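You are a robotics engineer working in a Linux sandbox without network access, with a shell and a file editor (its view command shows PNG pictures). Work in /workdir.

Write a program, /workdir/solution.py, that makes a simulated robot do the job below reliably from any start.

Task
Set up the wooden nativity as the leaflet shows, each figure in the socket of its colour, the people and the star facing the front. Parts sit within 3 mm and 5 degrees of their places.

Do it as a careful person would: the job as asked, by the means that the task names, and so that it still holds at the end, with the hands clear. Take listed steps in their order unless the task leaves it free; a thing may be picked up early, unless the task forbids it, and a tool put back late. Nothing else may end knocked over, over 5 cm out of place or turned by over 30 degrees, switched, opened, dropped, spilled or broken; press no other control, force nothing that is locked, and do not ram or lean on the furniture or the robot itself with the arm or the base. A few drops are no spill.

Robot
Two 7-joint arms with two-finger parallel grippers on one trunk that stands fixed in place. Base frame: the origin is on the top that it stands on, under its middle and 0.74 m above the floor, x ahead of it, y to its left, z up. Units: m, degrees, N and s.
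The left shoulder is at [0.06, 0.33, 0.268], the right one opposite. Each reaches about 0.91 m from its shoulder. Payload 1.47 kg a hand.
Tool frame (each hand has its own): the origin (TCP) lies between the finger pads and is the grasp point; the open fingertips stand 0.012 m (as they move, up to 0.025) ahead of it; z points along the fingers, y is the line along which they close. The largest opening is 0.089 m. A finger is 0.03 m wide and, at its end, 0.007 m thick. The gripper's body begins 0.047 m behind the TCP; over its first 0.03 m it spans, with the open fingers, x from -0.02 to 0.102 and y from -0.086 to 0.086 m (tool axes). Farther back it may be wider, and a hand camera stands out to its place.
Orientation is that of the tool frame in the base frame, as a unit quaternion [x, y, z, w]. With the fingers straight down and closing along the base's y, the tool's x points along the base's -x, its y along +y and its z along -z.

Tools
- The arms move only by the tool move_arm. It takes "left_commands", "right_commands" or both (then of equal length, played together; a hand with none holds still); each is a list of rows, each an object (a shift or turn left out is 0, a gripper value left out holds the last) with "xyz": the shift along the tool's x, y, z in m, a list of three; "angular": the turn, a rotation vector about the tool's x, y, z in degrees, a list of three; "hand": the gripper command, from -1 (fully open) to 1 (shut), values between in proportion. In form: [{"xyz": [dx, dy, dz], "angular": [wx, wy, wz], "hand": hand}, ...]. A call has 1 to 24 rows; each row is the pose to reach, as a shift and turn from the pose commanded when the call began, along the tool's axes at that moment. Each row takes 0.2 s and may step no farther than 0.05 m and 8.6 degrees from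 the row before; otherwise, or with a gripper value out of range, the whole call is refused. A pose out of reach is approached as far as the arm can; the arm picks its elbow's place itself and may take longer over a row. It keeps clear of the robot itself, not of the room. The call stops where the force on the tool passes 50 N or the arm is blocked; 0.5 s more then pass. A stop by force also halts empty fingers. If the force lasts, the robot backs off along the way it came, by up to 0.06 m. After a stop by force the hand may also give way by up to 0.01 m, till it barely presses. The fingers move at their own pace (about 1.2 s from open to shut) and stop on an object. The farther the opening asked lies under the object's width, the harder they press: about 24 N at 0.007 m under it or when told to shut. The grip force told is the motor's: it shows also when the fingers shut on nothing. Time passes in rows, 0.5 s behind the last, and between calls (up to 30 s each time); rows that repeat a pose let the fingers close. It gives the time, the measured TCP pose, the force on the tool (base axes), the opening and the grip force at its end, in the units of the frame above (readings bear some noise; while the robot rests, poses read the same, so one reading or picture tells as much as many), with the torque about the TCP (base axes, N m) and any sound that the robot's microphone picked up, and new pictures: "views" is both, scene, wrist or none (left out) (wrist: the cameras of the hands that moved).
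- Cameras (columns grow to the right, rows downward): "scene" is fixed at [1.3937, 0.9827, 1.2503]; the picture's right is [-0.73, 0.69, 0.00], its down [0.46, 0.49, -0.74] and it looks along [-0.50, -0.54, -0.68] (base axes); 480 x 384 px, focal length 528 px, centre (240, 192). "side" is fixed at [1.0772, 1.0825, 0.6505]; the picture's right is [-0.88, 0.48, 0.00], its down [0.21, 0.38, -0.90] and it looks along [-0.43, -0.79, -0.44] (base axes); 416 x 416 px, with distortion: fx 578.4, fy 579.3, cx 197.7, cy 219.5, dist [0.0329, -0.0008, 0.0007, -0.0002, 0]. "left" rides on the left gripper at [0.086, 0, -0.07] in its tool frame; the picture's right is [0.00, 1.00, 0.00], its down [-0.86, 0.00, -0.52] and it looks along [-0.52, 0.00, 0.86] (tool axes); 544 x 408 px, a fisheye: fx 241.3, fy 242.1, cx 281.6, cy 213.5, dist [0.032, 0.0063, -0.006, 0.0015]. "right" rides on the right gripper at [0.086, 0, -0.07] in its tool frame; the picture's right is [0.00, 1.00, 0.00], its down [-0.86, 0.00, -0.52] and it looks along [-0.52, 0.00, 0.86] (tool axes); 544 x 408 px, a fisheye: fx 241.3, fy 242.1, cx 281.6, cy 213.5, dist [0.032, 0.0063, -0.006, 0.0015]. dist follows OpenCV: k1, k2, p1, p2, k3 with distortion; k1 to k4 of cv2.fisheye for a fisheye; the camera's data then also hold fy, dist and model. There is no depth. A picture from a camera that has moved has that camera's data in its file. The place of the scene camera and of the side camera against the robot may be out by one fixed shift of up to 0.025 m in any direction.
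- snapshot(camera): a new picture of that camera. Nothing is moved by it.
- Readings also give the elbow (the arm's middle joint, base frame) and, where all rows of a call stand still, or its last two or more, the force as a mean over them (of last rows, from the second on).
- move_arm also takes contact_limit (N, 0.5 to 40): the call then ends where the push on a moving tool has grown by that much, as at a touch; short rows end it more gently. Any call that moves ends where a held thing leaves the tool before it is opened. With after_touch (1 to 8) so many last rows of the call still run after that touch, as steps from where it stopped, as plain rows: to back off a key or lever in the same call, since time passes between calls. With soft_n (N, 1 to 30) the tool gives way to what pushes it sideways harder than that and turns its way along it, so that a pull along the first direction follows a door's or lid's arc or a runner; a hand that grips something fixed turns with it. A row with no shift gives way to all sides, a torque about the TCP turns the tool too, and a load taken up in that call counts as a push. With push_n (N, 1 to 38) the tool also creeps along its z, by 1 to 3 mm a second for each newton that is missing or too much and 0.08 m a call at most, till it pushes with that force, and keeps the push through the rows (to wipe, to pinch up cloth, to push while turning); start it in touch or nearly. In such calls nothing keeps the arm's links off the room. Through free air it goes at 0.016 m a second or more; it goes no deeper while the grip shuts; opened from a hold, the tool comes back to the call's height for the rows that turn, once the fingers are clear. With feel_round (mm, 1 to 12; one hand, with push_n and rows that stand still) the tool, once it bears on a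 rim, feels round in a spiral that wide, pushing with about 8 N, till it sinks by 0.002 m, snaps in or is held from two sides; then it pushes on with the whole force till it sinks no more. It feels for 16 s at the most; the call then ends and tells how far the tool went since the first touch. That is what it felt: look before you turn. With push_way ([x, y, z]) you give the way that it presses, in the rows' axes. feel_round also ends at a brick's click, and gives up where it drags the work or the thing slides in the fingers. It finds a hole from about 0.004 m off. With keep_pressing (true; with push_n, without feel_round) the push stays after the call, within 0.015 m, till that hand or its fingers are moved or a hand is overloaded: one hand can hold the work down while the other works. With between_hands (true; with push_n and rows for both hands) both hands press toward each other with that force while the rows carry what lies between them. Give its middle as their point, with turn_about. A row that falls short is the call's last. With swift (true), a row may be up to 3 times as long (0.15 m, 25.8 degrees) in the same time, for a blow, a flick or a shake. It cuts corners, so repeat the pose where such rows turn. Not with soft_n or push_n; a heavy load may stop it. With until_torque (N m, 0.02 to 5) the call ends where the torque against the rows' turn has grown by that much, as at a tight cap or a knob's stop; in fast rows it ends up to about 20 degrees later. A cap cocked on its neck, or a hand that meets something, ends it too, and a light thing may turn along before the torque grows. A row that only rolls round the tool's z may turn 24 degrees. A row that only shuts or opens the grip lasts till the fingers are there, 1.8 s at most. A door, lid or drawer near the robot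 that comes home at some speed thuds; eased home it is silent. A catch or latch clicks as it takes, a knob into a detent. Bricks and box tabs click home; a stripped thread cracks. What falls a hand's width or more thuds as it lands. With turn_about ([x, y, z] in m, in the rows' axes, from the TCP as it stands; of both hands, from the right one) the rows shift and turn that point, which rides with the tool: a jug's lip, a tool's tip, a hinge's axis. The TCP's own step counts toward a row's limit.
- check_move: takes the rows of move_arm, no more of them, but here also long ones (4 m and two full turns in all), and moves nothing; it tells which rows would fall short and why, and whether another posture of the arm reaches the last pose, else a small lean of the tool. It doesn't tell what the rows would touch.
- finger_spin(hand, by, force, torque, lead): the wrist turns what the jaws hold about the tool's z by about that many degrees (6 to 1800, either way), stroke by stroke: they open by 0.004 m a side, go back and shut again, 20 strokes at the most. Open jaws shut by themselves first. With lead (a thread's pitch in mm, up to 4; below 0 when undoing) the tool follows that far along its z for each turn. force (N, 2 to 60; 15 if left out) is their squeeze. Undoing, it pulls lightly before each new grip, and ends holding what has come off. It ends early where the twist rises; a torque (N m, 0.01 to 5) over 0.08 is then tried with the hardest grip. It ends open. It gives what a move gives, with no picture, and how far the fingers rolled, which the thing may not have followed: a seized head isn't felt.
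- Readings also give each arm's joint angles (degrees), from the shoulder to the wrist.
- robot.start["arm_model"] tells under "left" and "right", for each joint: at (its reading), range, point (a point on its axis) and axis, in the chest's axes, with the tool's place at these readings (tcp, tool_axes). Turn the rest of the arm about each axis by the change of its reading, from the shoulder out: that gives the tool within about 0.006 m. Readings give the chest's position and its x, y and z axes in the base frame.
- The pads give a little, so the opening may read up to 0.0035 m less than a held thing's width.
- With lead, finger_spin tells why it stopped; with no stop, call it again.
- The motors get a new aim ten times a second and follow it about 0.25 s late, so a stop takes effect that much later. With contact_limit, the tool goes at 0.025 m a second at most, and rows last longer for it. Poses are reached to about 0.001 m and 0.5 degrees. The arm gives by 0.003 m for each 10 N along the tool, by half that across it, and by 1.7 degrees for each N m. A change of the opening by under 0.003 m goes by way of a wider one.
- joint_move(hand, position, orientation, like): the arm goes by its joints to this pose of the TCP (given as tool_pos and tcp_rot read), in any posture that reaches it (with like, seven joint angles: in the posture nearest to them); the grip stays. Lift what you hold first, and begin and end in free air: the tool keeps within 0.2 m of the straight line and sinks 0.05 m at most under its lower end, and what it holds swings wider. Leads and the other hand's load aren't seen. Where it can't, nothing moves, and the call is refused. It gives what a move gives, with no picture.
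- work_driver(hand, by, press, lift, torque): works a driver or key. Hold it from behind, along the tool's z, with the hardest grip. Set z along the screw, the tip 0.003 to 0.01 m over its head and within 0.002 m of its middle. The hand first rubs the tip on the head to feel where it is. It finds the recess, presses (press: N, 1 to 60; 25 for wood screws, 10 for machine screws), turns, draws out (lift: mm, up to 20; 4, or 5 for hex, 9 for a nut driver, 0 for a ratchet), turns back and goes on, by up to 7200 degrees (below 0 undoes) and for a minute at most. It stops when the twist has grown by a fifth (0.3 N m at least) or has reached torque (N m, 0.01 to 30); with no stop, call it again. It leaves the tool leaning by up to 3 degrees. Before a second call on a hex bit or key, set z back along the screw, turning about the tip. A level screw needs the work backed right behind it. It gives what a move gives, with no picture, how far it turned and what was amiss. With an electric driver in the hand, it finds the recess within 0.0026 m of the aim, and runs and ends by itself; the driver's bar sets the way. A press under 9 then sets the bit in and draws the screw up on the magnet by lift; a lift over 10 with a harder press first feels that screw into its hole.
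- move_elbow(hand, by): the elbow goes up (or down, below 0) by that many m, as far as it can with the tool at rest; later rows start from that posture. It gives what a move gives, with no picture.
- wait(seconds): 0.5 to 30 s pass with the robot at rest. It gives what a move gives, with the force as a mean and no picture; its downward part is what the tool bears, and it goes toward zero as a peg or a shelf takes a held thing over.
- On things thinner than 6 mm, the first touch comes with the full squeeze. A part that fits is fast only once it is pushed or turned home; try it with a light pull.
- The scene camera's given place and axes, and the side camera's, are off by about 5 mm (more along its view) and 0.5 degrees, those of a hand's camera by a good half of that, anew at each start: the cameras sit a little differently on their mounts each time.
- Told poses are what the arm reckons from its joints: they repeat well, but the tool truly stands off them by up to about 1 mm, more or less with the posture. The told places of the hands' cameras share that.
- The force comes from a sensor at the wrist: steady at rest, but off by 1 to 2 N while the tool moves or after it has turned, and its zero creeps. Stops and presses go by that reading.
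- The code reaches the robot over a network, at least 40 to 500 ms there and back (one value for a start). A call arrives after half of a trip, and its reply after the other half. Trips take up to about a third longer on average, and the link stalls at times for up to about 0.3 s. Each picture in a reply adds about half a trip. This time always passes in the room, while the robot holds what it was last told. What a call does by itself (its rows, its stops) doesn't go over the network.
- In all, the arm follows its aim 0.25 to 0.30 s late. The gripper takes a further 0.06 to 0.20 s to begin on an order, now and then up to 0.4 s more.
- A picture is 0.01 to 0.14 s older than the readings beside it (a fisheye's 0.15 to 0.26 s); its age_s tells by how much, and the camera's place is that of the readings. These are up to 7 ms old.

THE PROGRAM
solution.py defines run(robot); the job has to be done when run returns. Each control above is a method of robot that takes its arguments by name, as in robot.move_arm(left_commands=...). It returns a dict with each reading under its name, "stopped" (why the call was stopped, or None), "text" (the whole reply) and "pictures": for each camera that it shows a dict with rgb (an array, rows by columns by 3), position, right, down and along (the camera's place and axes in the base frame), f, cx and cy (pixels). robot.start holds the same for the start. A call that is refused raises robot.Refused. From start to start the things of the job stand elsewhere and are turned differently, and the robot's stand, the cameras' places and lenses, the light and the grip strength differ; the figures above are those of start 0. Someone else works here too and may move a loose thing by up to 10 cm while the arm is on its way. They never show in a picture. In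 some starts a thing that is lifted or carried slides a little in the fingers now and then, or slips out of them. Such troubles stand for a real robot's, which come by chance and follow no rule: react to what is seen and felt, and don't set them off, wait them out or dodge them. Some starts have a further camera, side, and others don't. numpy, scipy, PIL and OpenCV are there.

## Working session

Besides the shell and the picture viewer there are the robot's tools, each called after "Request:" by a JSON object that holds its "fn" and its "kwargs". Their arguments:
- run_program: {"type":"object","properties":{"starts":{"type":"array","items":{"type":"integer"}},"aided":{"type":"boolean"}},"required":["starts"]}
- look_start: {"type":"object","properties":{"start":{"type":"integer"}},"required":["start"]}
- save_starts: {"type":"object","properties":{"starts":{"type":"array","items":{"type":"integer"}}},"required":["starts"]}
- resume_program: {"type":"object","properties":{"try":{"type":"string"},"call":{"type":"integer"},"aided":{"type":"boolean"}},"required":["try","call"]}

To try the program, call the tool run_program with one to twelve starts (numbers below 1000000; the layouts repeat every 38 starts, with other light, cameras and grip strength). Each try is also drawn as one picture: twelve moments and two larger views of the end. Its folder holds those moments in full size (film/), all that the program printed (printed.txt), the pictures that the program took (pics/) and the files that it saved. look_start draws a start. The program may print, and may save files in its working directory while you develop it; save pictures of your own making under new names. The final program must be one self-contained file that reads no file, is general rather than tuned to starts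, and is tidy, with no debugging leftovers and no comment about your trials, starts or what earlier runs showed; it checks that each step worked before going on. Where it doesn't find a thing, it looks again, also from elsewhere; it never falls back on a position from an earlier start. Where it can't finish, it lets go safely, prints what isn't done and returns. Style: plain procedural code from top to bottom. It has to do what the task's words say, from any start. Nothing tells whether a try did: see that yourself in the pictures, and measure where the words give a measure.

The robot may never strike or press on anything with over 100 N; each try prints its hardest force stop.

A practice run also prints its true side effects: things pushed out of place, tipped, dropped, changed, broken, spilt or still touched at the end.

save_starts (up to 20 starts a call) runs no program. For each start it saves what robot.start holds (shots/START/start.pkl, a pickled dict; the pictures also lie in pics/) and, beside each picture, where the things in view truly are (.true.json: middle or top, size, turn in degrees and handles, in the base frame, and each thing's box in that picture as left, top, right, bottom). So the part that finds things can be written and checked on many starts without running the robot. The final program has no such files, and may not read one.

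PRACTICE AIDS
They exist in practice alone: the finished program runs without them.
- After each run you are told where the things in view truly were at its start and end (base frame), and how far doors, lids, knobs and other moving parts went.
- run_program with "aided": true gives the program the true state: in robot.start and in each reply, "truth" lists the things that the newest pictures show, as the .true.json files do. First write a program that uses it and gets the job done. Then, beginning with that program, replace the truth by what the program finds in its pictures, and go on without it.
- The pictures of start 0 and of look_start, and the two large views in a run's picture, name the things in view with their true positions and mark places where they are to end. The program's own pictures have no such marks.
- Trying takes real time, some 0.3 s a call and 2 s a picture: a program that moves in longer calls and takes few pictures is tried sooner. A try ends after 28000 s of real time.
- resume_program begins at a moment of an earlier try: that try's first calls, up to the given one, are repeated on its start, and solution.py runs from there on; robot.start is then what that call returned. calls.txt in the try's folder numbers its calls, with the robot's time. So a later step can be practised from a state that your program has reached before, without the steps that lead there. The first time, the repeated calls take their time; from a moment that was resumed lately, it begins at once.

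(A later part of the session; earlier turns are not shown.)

View /workdir/pics/a.png

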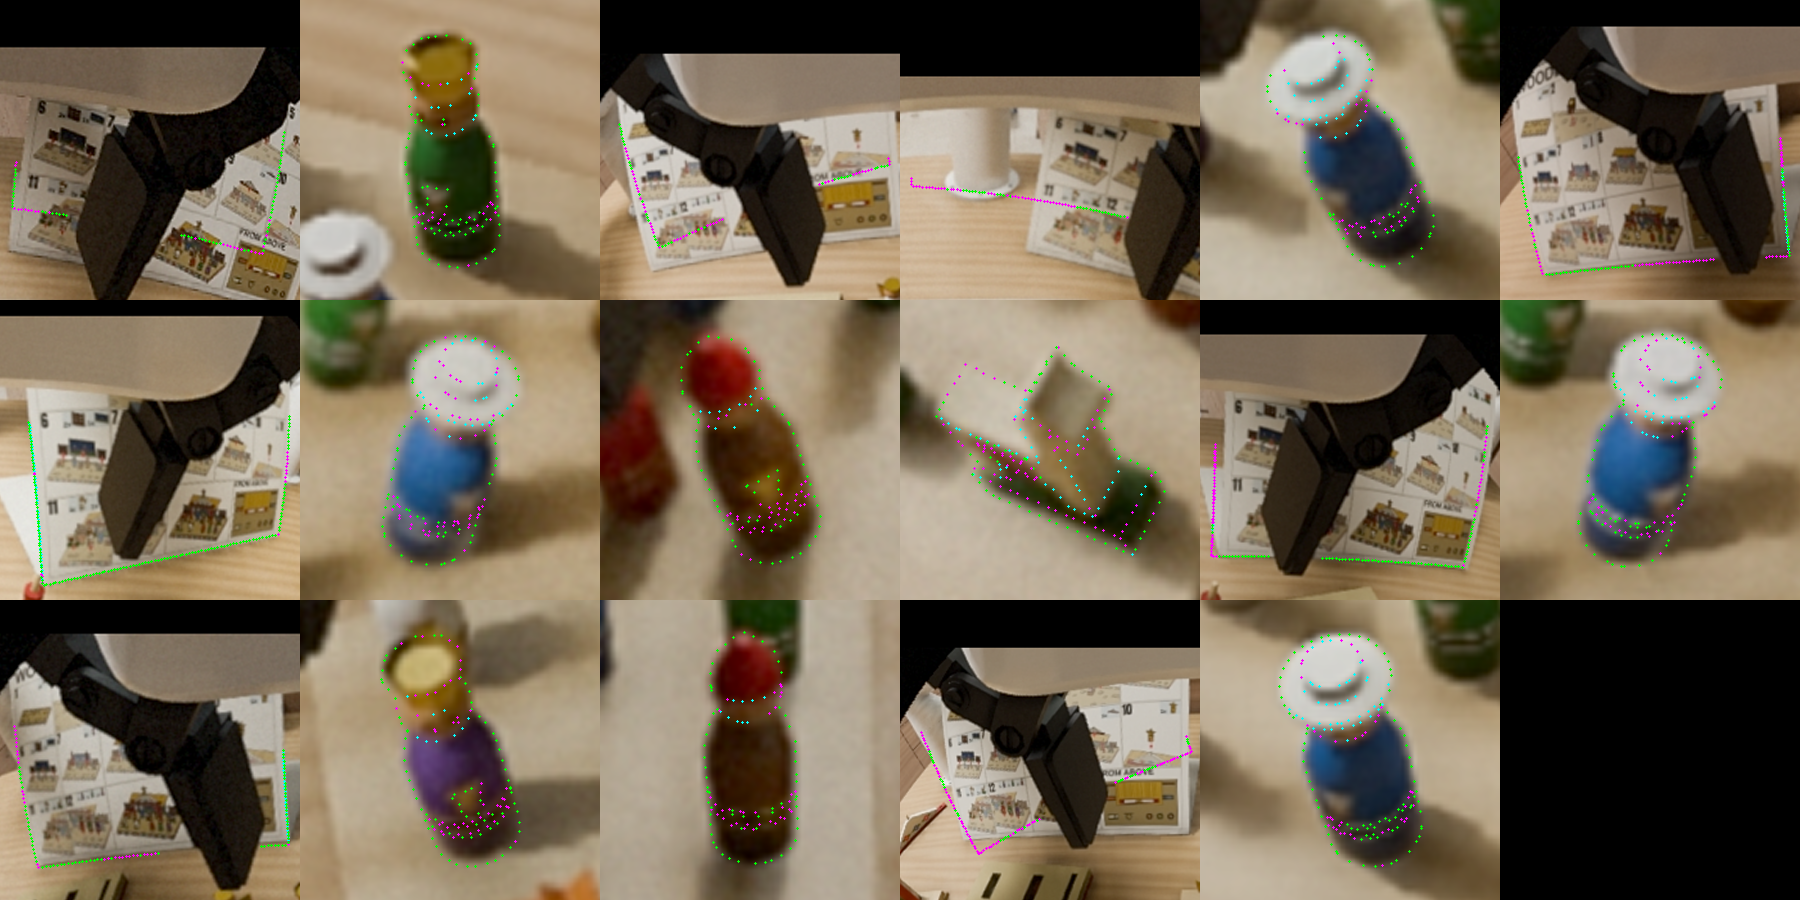

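```bash
cd /workdir && wc -l src/*.py && cat src/10_head.py src/25_hand.py
```

```text
   94 src/10_head.py
  315 src/20_shapes.py
   26 src/25_hand.py
  240 src/30_vision.py
  212 src/40_find.py
  249 src/50_arm.py
 1136 total
"""Set up the wooden nativity, step by step as its leaflet shows.

Every part is found by fitting its shape to the hand cameras' pictures.  A grip is chosen that is
clear of all else both where the part is and where it goes, the part is measured again in the
fingers, eased into its place, and checked there.

Lengths are in mm and angles in degrees; poses are 4 x 4 matrices in the base frame.  A part's own
frame has its origin under the middle of its foot, z up, and its front towards -y.
"""
import functools
import itertools
from types import SimpleNamespace as Record

import cv2
import numpy as np
from scipy.ndimage import gaussian_filter
from scipy.optimize import least_squares
from scipy.spatial import cKDTree
from scipy.spatial.transform import Rotation

HANDS = ("left", "right")
SIDE = {"left": 1, "right": -1}
OTHER = {"left": "right", "right": "left"}
UP = np.array([0.0, 0.0, 1.0])
CORNERS = np.array(list(itertools.product((-1, 1), repeat=3)))
UPRIGHT = np.array([0.0, -15.0, 0.0, 110.0, 0.0, 85.0, 0.0])
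STRETCHED = 38
PEOPLE = ("mother", "father", "angel", "red king", "green king", "purple king")
MARKED = ("mother", "father", "red king", "green king", "purple king", "roof", "gable")
TABLE = (150, 790, -680, 680)
SLABS = {"plinth": [(-160, 160, -95, 95, 20)], "roof": [(-98, 98, -47, 47, 6)],
         "rack": [(-130, 130, -55, 205, 8), (-127, 127, 121, 199, 20), (-50, 50, -30, 30, 28)]}


def note(job, *words):  #D
    with open("log.txt", "a") as log, np.printoptions(precision=2, suppress=True, linewidth=200):  #D
        print(f"{job.time:6.1f}", *[round(w, 2) if isinstance(w, float) else w for w in words], file=log)  #D


# ---------------------------------------------------------------- poses

def shift(x=0.0, y=0.0, z=0.0):
    pose = np.eye(4)
    pose[:3, 3] = x, y, z
    return pose


def turn(x=0.0, y=0.0, z=0.0):
    """The turn with this rotation vector."""
    pose = np.eye(4)
    pose[:3, :3] = cv2.Rodrigues(np.radians([float(x), float(y), float(z)]))[0]
    return pose


def inverse(pose):
    return np.linalg.inv(pose)


def moved(pose, points):
    return np.asarray(points, float) @ pose[:3, :3].T + pose[:3, 3]


def unit(vectors):
    return vectors / (np.linalg.norm(vectors, axis=-1, keepdims=True) + 1e-12)


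def heading(vector):
    return np.degrees(np.arctan2(vector[1], vector[0]))


def bearing(angle):
    return turn(z=angle)[:3, 0]


def tilt(pose):
    return np.degrees(np.arccos(np.clip(pose[2, 2], -1, 1)))


def turn_between(first, second):
    """The rotation vector, in base axes, that turns the first pose into the second."""
    return Rotation.from_matrix(second[:3, :3] @ first[:3, :3].T).as_rotvec(degrees=True)


def gap(first, second, point=(0, 0, 0)):
    """How far apart two poses of one thing are: at one of its points, and in angle."""
    return (np.linalg.norm(moved(first, point) - moved(second, point)),
            np.linalg.norm(turn_between(first, second)))


def tool_pose(position, yaw, lean=0.0):
    """Fingers down and the camera on the side of yaw; a lean swings the fingers to that side."""
    return shift(*position) @ turn(z=yaw) @ turn(x=180) @ turn(y=lean)


# ---------------------------------------------------------------- the hand

WIDEST = 88.8
CAMERA = shift(86, 0, -70) @ turn(y=-31.15) @ turn(z=90)


def fingertip(opening):
    """How far the fingertips stand ahead of the TCP: the fingers swing on 55 mm links."""
    return np.sqrt(55 ** 2 - (opening / 2 - 8.9) ** 2) - 30


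def hand_boxes(opening):
    """Middles and half sizes of boxes that hold the fingers, body and camera, in tool axes."""
    pad, tip = opening / 2, fingertip(opening)
    knuckle, bend = 53 + 0.39 * opening, -32 - 0.37 * opening
    finger = [(-15, 15, pad, pad + 7, tip - 13, tip), (-15, 15, pad, pad + 14, tip - 42, tip - 13),
              (-14, 14, pad + 1, pad + 26, tip - 56, tip - 42),
              (-8, 8, pad + 10, (pad + 26 + knuckle) / 2, bend - 10, tip - 50),
              (-8, 8, 40, knuckle, bend - 20, bend + 7)]
    boxes = finger + [(x0, x1, -y1, -y0, z0, z1) for x0, x1, y0, y1, z0, z1 in finger]
    boxes += [(-27, 27, -52, 52, -80, -45), (-37, 37, -51, 51, -150, -80),
              (-59, -30, -18, 18, -117, -77), (68, 108, -17, 17, -100, -61), (35, 85, -8, 8, -126, -86)]
    boxes = np.array(boxes, float).reshape(-1, 3, 2)
    return boxes.mean(2), (boxes[..., 1] - boxes[..., 0]) / 2
```

```bash
cd /workdir && cat src/20_shapes.py
```

```text
# ---------------------------------------------------------------- shapes

# How each paint looks in the shade, in the light, and where it glints.
PAINT = {
    "blue": [(12, 20, 32), (22, 62, 118), (70, 100, 145)],
    "green": [(10, 14, 0), (30, 80, 25), (80, 105, 60)],
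    "purple": [(28, 12, 20), (80, 42, 100), (115, 80, 125)],
    "red": [(45, 4, 0), (150, 18, 3), (185, 95, 82)],
    "brown": [(16, 5, 0), (90, 50, 6), (150, 112, 82)],
    "white": [(80, 62, 40), (188, 187, 182), (215, 205, 188)],
    "cream": [(85, 65, 34), (160, 146, 118), (192, 183, 162)],
    "grey": [(32, 27, 18), (100, 97, 88), (145, 142, 138)],
    "orange": [(55, 20, 0), (175, 85, 15), (200, 135, 92)],
    "pink": [(100, 58, 45), (170, 120, 112), (200, 163, 158)],
    "gold": [(68, 40, 0), (175, 130, 12), (205, 175, 110)],
    "skin": [(66, 34, 6), (155, 105, 50), (185, 140, 100)],
    "black": [(8, 4, 2), (25, 20, 15), (60, 50, 40)],
    "straw": [(100, 70, 4), (190, 152, 72), (215, 185, 135)],
    "hay": [(90, 66, 20), (180, 155, 85), (195, 175, 125)],
    "night": [(6, 8, 14), (20, 30, 50), (45, 48, 62)],
    "hill": [(19, 10, 8), (55, 35, 35), (70, 52, 52)],
    "peg": [(80, 50, 18), (160, 130, 85), (200, 180, 145)],
    "sand": [(85, 67, 32), (168, 148, 104), (196, 182, 148)],
    "hole": [(8, 3, 0), (60, 30, 20), (100, 85, 60)],
    "paper": [(70, 60, 46), (165, 159, 149), (204, 198, 189)],
    "print": [(50, 40, 28), (165, 140, 95), (200, 194, 185)],
    "wood": [(85, 58, 24), (168, 131, 88), (216, 187, 153)],
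    "tray": [(80, 57, 28), (168, 143, 104), (210, 196, 172)],
    "tiles": [(85, 70, 55), (155, 141, 124), (200, 189, 176)]}
GROUNDS = ("wood", "tray", "tiles", "paper", "sand", "straw")
LIT = (np.array(list(PAINT.values()))[:, 1] / 255) ** 2.2 + 0.005
PAINTS = list(PAINT)
SPACING = 1.0
LIFT = 0.05


def ring(x, y, radius, count=20):
    angles = np.arange(count) * 2 * np.pi / count
    return np.c_[x + radius * np.cos(angles), y + radius * np.sin(angles)]


def oblong(x0, x1, y0, y1):
    return np.array([(x0, y0), (x1, y0), (x1, y1), (x0, y1)], float)


def cut_into_triangles(outline):
    """Corner numbers of the triangles that fill an anticlockwise outline."""
    def area(a, b, c):
        (x0, y0), (x1, y1), (x2, y2) = outline[a], outline[b], outline[c]
        return (x1 - x0) * (y2 - y0) - (y1 - y0) * (x2 - x0)

    left, triangles = list(range(len(outline))), []
    while len(left) > 2:
        ears = ((left[i - 2], left[i - 1], left[i]) for i in range(len(left)))
        a, b, c = next((a, b, c) for a, b, c in ears if area(a, b, c) > 0 and not any(
            min(area(a, b, p), area(b, c, p), area(c, a, p)) > 0 for p in left))
        triangles.append((a, b, c))
        left.remove(b)
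    return triangles


def lathe(profile, paint, at=(0, 0, 0), sides=24):
    """A turned solid: (radius, height) from the bottom up, with one paint or one for each step."""
    paints = [paint] * len(profile) if isinstance(paint, str) else paint
    rings = [np.c_[ring(0, 0, radius, sides), np.full(sides, z)] + at for radius, z in profile]
    faces = []
    for low, high, colour in zip(rings, rings[1:], paints):
        for i in range(sides):
            faces += [((low[i - 1], low[i], high[i]), colour, None),
                      ((low[i - 1], high[i], high[i - 1]), colour, None)]
    return faces


def ball(radius, at, paint):
    angles = np.linspace(0, np.pi, 10)
    return lathe(np.c_[np.sin(angles), -np.cos(angles)].round(6) * radius, paint, at, 18)


def board(outline, y0, y1, paint):
    """A solid sawn from a board: its anticlockwise outline in (x, z), between two values of y."""
    front, back = ([(x, y, z) for x, z in outline] for y in (y0, y1))
    corners = []
    for a, b, c in cut_into_triangles(outline):
        corners += [(front[a], front[b], front[c]), (back[c], back[b], back[a])]
    for i in range(len(outline)):
        corners += [(front[i], front[i - 1], back[i - 1]), (front[i], back[i - 1], back[i])]
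    return [(triangle, paint, None) for triangle in corners]


def block(x0, x1, y0, y1, z0, z1, paint):
    return board(oblong(x0, x1, z0, z1), y0, y1, paint)


def patch(outline, place, paint, ground):
    """A painted patch; place maps a corner of its outline onto the surface."""
    corners = [place(*corner) for corner in outline]
    return [([corners[i] for i in triangle], paint, ground)
            for triangle in cut_into_triangles(outline)]


def on_front(outline, y, paint, ground):
    return patch(outline, lambda x, z: (x, y - LIFT, z), paint, ground)


def on_top(outline, z, paint, ground):
    return patch(outline, lambda x, y: (x, y, z + LIFT), paint, ground)


def on_round(outline, radius, paint, ground):
    return patch(outline, lambda x, z: (x, -np.sqrt(radius ** 2 - x ** 2), z), paint, ground)


def mirrored(solid, factors):
    return [(np.array(corners)[::-1] * factors, paint, ground) for corners, paint, ground in solid]


def make_shape(solids):
    """Join solids and patches into one shape, with points along its edges and over its skin."""
    corners, paints, flat, sides = [], [], [], {}
    for number, solid in enumerate(solids):
        for triangle, paint, ground in solid:
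            keys = [tuple(corner) for corner in np.round(triangle, 3).tolist()]
            if len(set(keys)) == 3:
                for i in range(3):
                    key = (number, ground) + tuple(sorted((keys[i - 1], keys[i])))
                    sides.setdefault(key, []).append(len(corners))
                corners.append(triangle)
                paints.append(PAINTS.index(paint))
                flat.append(ground is not None)
    corners, paints, flat = np.array(corners, float), np.array(paints), np.array(flat)
    spans = np.cross(corners[:, 1] - corners[:, 0], corners[:, 2] - corners[:, 0])
    normals, areas = unit(spans), np.linalg.norm(spans, axis=1) / 2

    ends = np.array([key[2:] for key in sides])
    faces = np.array([(pair[0], pair[-1]) for pair in sides.values()])
    beside = paints[faces]
    beside[:, 1] = [PAINTS.index(key[1]) if len(pair) == 1 and key[1] else paints[pair[-1]]
                    for key, pair in sides.items()]
    bend = (normals[faces[:, 0]] * normals[faces[:, 1]]).sum(1)
    real = (beside[:, 0] != beside[:, 1]) | ((bend < 0.9999) & ~flat[faces[:, 0]])
    lengths = np.linalg.norm(ends[:, 1] - ends[:, 0], axis=1)
    counts = np.ceil(lengths / SPACING).astype(int) * real
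    edge = np.repeat(np.arange(len(ends)), counts)
    along = np.concatenate([(np.arange(n) + 0.5) / n for n in counts if n])[:, None]
    edges = Record(points=ends[edge, 0] * (1 - along) + ends[edge, 1] * along,
                   ways=unit(ends[edge, 1] - ends[edge, 0]), faces=faces[edge],
                   paints=beside[edge], sharp=bend[edge] < 0.6, flat=flat[faces[edge, 0]],
                   lengths=lengths[edge] / counts[edge])

    random = np.random.default_rng(0)
    weights = areas * ~flat
    face = random.choice(len(areas), int(np.clip(weights.sum() / 12, 400, 1500)),
                         p=weights / weights.sum())
    points = np.einsum("ij,ijk->ik", random.dirichlet([1, 1, 1], len(face)), corners[face])
    skin = Record(points=points, normals=normals[face], paints=paints[face], area=weights.sum())
    for i in np.flatnonzero(flat):
        a, b, c = corners[i]
        u, v, height = np.linalg.solve(np.c_[b - a, c - a, normals[i]], (points - a).T)
        skin.paints[(u > 0) & (v > 0) & (u + v < 1) & (abs(height) < 1)] = paints[i]

    cloud = np.r_[corners.reshape(-1, 3), edges.points, points]
    low, high = cloud.min(0), cloud.max(0)
    middle, radius = (low + high) / 2, np.linalg.norm(high - low) / 2
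    cloud = cloud[np.argsort(-np.linalg.norm((cloud - middle) / (high - low), axis=1))]
    cells = np.round((cloud - middle) / max(6, radius / 14))
    return Record(corners=corners, normals=normals, solid=corners[~flat], edges=edges, skin=skin,
                  cloud=cloud[np.unique(cells, axis=0, return_index=True)[1]],
                  low=low, high=high, middle=middle, radius=radius)


def person(robe, trim, extras):
    body = lathe([(0, 0), (11.4, 0), (12.1, 0.8), (12.1, 14.6), (12.1, 16.2), (12.1, 19.3),
                  (12.1, 21), (12.1, 34.2), (10, 42), (6, 46.3), (0, 46.3)],
                 [robe] * 3 + [trim, "black", trim] + [robe] * 4)
    eyes = [on_round(ring(x, 55.3, 1.1, 6), 9.2, "black", "skin") for x in (-3.3, 3.3)]
    bib = [(0, 23), (2.1, 23.9), (3, 26), (2.3, 28.4), (4.5, 33.7), (0, 33.71)]
    bib += [(-x, z) for x, z in bib[-2:0:-1]]
    return make_shape([body, ball(9, (0, 0, 54), "skin"), on_round(bib, 12.3, "skin", robe)]
                      + eyes + extras)


def king(robe, trim):
    crown = [(0, 58.5), (7.5, 58.5), (9.8, 68), (0, 68)]
    return person(robe, trim, [lathe(crown, "gold", sides=8)])


def angel():
    wing = board([(3, 26), (17, 31), (19, 51), (3, 42.5)], 11, 13.5, "gold")
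    halo = lathe([(0, 62.5), (8.3, 62.5), (8.3, 64.8), (0, 64.8)], "gold")
    return person("white", "gold", [wing, mirrored(wing, (-1, 1, 1)), halo])


def animal(back, eye, paint, facing):
    legs = [(-18, 12), (-11, 12), (-10, 23), (5, 23), (6, 12), (13, 12)]
    marks = [on_front(oblong(-11.6, 3.4, 25.4, 36.9), -7, "red", paint),
             on_front(oblong(-11.6, 3.4, 31.6, 33.7), -7 - LIFT, "gold", "red"),
             on_front(ring(*eye, 1, 6), -7, "black", paint)]
    solids = [block(-21, 21, -9, 9, 0, 12, "green"), board(legs + back, -7, 7, paint)]
    solids += marks + [mirrored(mark, (1, -1, 1)) for mark in marks]
    return make_shape(solids if facing > 0 else [mirrored(s, (-1, 1, 1)) for s in solids])


def manger():
    rims = [block(x, x + 2.8, -19, 19, 24, 29, "brown") for x in (-12, 9.2)]
    rims += [block(-9.2, 9.2, y, y + 2.8, 24, 29, "brown") for y in (-19, 16.2)]
    return make_shape(rims + [block(-12, 12, -19, 19, 0, 24, "brown"),
                              on_top(oblong(-9.2, 9.2, -16.2, 16.2), 24, "hay", "brown")])


def baby():
    quarter = np.linspace(0, np.pi / 2, 4)
    profile = [(max(4 * np.sin(a), 0.1), 4 - 4 * np.cos(a)) for a in quarter]
    profile = [(0, 0)] + profile + [(radius, 14.3 - z) for radius, z in profile[::-1]] + [(0, 14.3)]
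    bundle = []
    for corners, paint, _ in lathe(profile, "pink", sides=16):
        corners = moved(turn(z=11.25), corners)
        bundle.append((corners + np.sign(corners.round(6)) * (4, 11, 0), paint, None))
    marks = [on_top(oblong(-5, 5, y - 0.6, y + 0.6), 14.3, "red", "pink") for y in (-3, -8)]
    marks.append(on_top(ring(0, 8, 4.9), 14.3, "skin", "pink"))
    return make_shape([bundle, ball(5.1, (0, 8, 12.8), "skin")] + marks)


def fence():
    solids = [block(-28, 28, -4, 4, 0, 17.7, "brown")]
    solids += [block(x, x + 8, -4, 4, 17.7, 55.5, "brown") for x in (-28, -4, 20)]
    solids += [block(x, x + 16, -4, 4, z, z + 8, "brown") for x in (-20, 4) for z in (27, 44)]
    return make_shape(solids)


def wall():
    hills = [(-79, 30), (79, 30), (79, 44), (66, 56), (48, 42), (13, 73), (-19, 40), (-47, 64)]
    return make_shape([
        block(-80, 80, -4, 4, 0, 98, "white"),
        on_front(oblong(-79, 79, 13, 97), -4, "night", "white"),
        on_front(hills, -4 - LIFT, "hill", "night"),
        on_front(oblong(-79, 79, 13, 30), -4 - LIFT, "green", "green"),
        on_front([(-55, 55.5), (-37, 55.5), (-47, 64.5)], -4 - 2 * LIFT, "white", "night"),
        on_front([(4, 63), (13, 65), (25, 62), (13, 73.5)], -4 - 2 * LIFT, "white", "night")])


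def post():
    return make_shape([lathe(
        [(0, 0), (7.3, 0), (8, 0.8), (8, 22), (6.5, 26), (8, 32), (8, 79), (6.5, 85), (8, 89),
         (8, 98), (3, 98), (3, 114.5), (2, 116), (0, 116)], ["red"] * 10 + ["peg"] * 3)])


def roof():
    holes = [on_top(ring(x, -33, 3.6), 6, "hole", "straw") for x in (-72, 72)]
    under = [patch(ring(x, -33, 3.6), lambda u, v: (u, -66 - v, -LIFT), "hole", "straw")
             for x in (-72, 72)]
    return make_shape([block(-98, 98, -47, 47, 0, 6, "straw")] + holes + under)


def gable():
    solids = [block(-84, 84, -9, 9, 0, 8, "red"),
              board([(-62, 8), (62, 8), (62, 12), (9, 42), (-9, 42), (-62, 12)], -7, 7, "white"),
              lathe([(0, 42), (2.8, 42), (2.8, 51.5), (1.8, 53), (0, 53)], "peg")]
    solids += [on_top(ring(x, 0, 4), 8, "hole", "red") for x in (-72, 72)]
    for x, paint in ((-31, "red"), (0, "blue"), (31, "red")):
        solids.append(on_front(ring(x, 16, 5.8, 12), -7, paint, "white"))
        solids += [on_front(ring(x + leaf, 16, 3, 4), -7, "green", "white") for leaf in (-9, 9)]
    return make_shape(solids)


def star():
    points = ring(0, 0, 1, 10)[:, ::-1] * (-1, 1) * np.tile([15.5, 6.7], 5)[:, None] + (0, 28.5)
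    cap = lathe([(0, 0), (8.3, 0), (8.3, 13), (3, 16), (3, 21), (0, 21)], "gold")
    return make_shape([cap, board(points, -2.5, 2.5, "gold")])


def plinth():
    slots = [(0, 78, 80.5, 4.5), (-121, 78, 28.5, 4.5), (121, 78, 28.5, 4.5), (0, 32, 12.5, 19.5),
             (-121, 22, 21.5, 9.5), (121, 22, 21.5, 9.5), (-118, -56, 21.5, 9.5)]
    holes = [oblong(x - a, x + a, y - b, y + b) for x, y, a, b in slots]
    holes += [ring(x, 40, 12.55, 28) for x in (-41, 41)] + [ring(x, 8, 8.5) for x in (-72, 72)]
    holes += [ring(x, -56, 12.55, 28) for x in (-48, 40, 85, 130)]
    shape = make_shape([block(-160, 160, -95, 95, 0, 20, "sand")]
                       + [on_top(hole, 20, "hole", "sand") for hole in holes])
    shape.edges.lengths *= shape.edges.flat  # The outer edges are rounded: only the sockets are fitted.
    return shape


def rack():
    """The tray of the stable's parts, with its rack and with the block under the roof."""
    return make_shape([block(x0, x1, y0, y1, 0, top, "tray") for x0, x1, y0, y1, top in SLABS["rack"]])


def leaflet():
    sheet = block(-214, 214, 0, 2, 0, 305, "paper") + on_front(oblong(-200, 200, 14, 260), 0, "print", "print")
    return make_shape([[(moved(turn(x=-30.5), corners), *paints) for corners, *paints in sheet]])


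def all_shapes():
    hat = [(0, 60), (12, 60), (12, 62), (7, 62), (6.3, 67), (0, 67)]
    cap = [(0, 57), (9.2, 57), (7.9, 63), (2, 70), (0, 70)]
    return {
        "plinth": plinth(), "leaflet": leaflet(), "rack": rack(),
        "manger": manger(), "baby": baby(),
        "mother": person("blue", "white", [lathe(hat, "white")]),
        "father": person("brown", "gold", [lathe(cap, "red")]), "angel": angel(),
        "red king": king("red", "gold"), "green king": king("green", "white"),
        "purple king": king("purple", "gold"),
        "ox": animal([(14.6, 26), (22.5, 27), (25.3, 32), (23.7, 36), (20.3, 42), (23.2, 49),
                      (17.5, 44), (14.6, 44.7), (10.6, 48), (10.6, 42), (2.7, 43.2), (-17, 39.4),
                      (-20.5, 33.4)], (19, 35.8), "orange", 1),
        "donkey": animal([(14, 33), (17, 37.2), (23.6, 34), (26.2, 38.4), (18.6, 48.2), (18.7, 56),
                          (15, 49), (13.5, 49.5), (11, 55), (10.4, 45), (4.5, 37.7), (-16, 37.5),
                          (-19.5, 32.2)], (19.2, 42.7), "grey", -1),
        "llama": animal([(15, 31.3), (16.2, 54), (23.3, 55.3), (24, 59.2), (16.5, 63.8),
                         (15.2, 70.5), (13, 63.2), (9.7, 61.3), (7.7, 38.4), (-15, 37.3),
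                         (-20, 40.4), (-19, 26.3)], (17.2, 59.3), "cream", 1),
        "fence": fence(), "wall": wall(), "post": post(), "roof": roof(), "gable": gable(),
        "star": star()}
```

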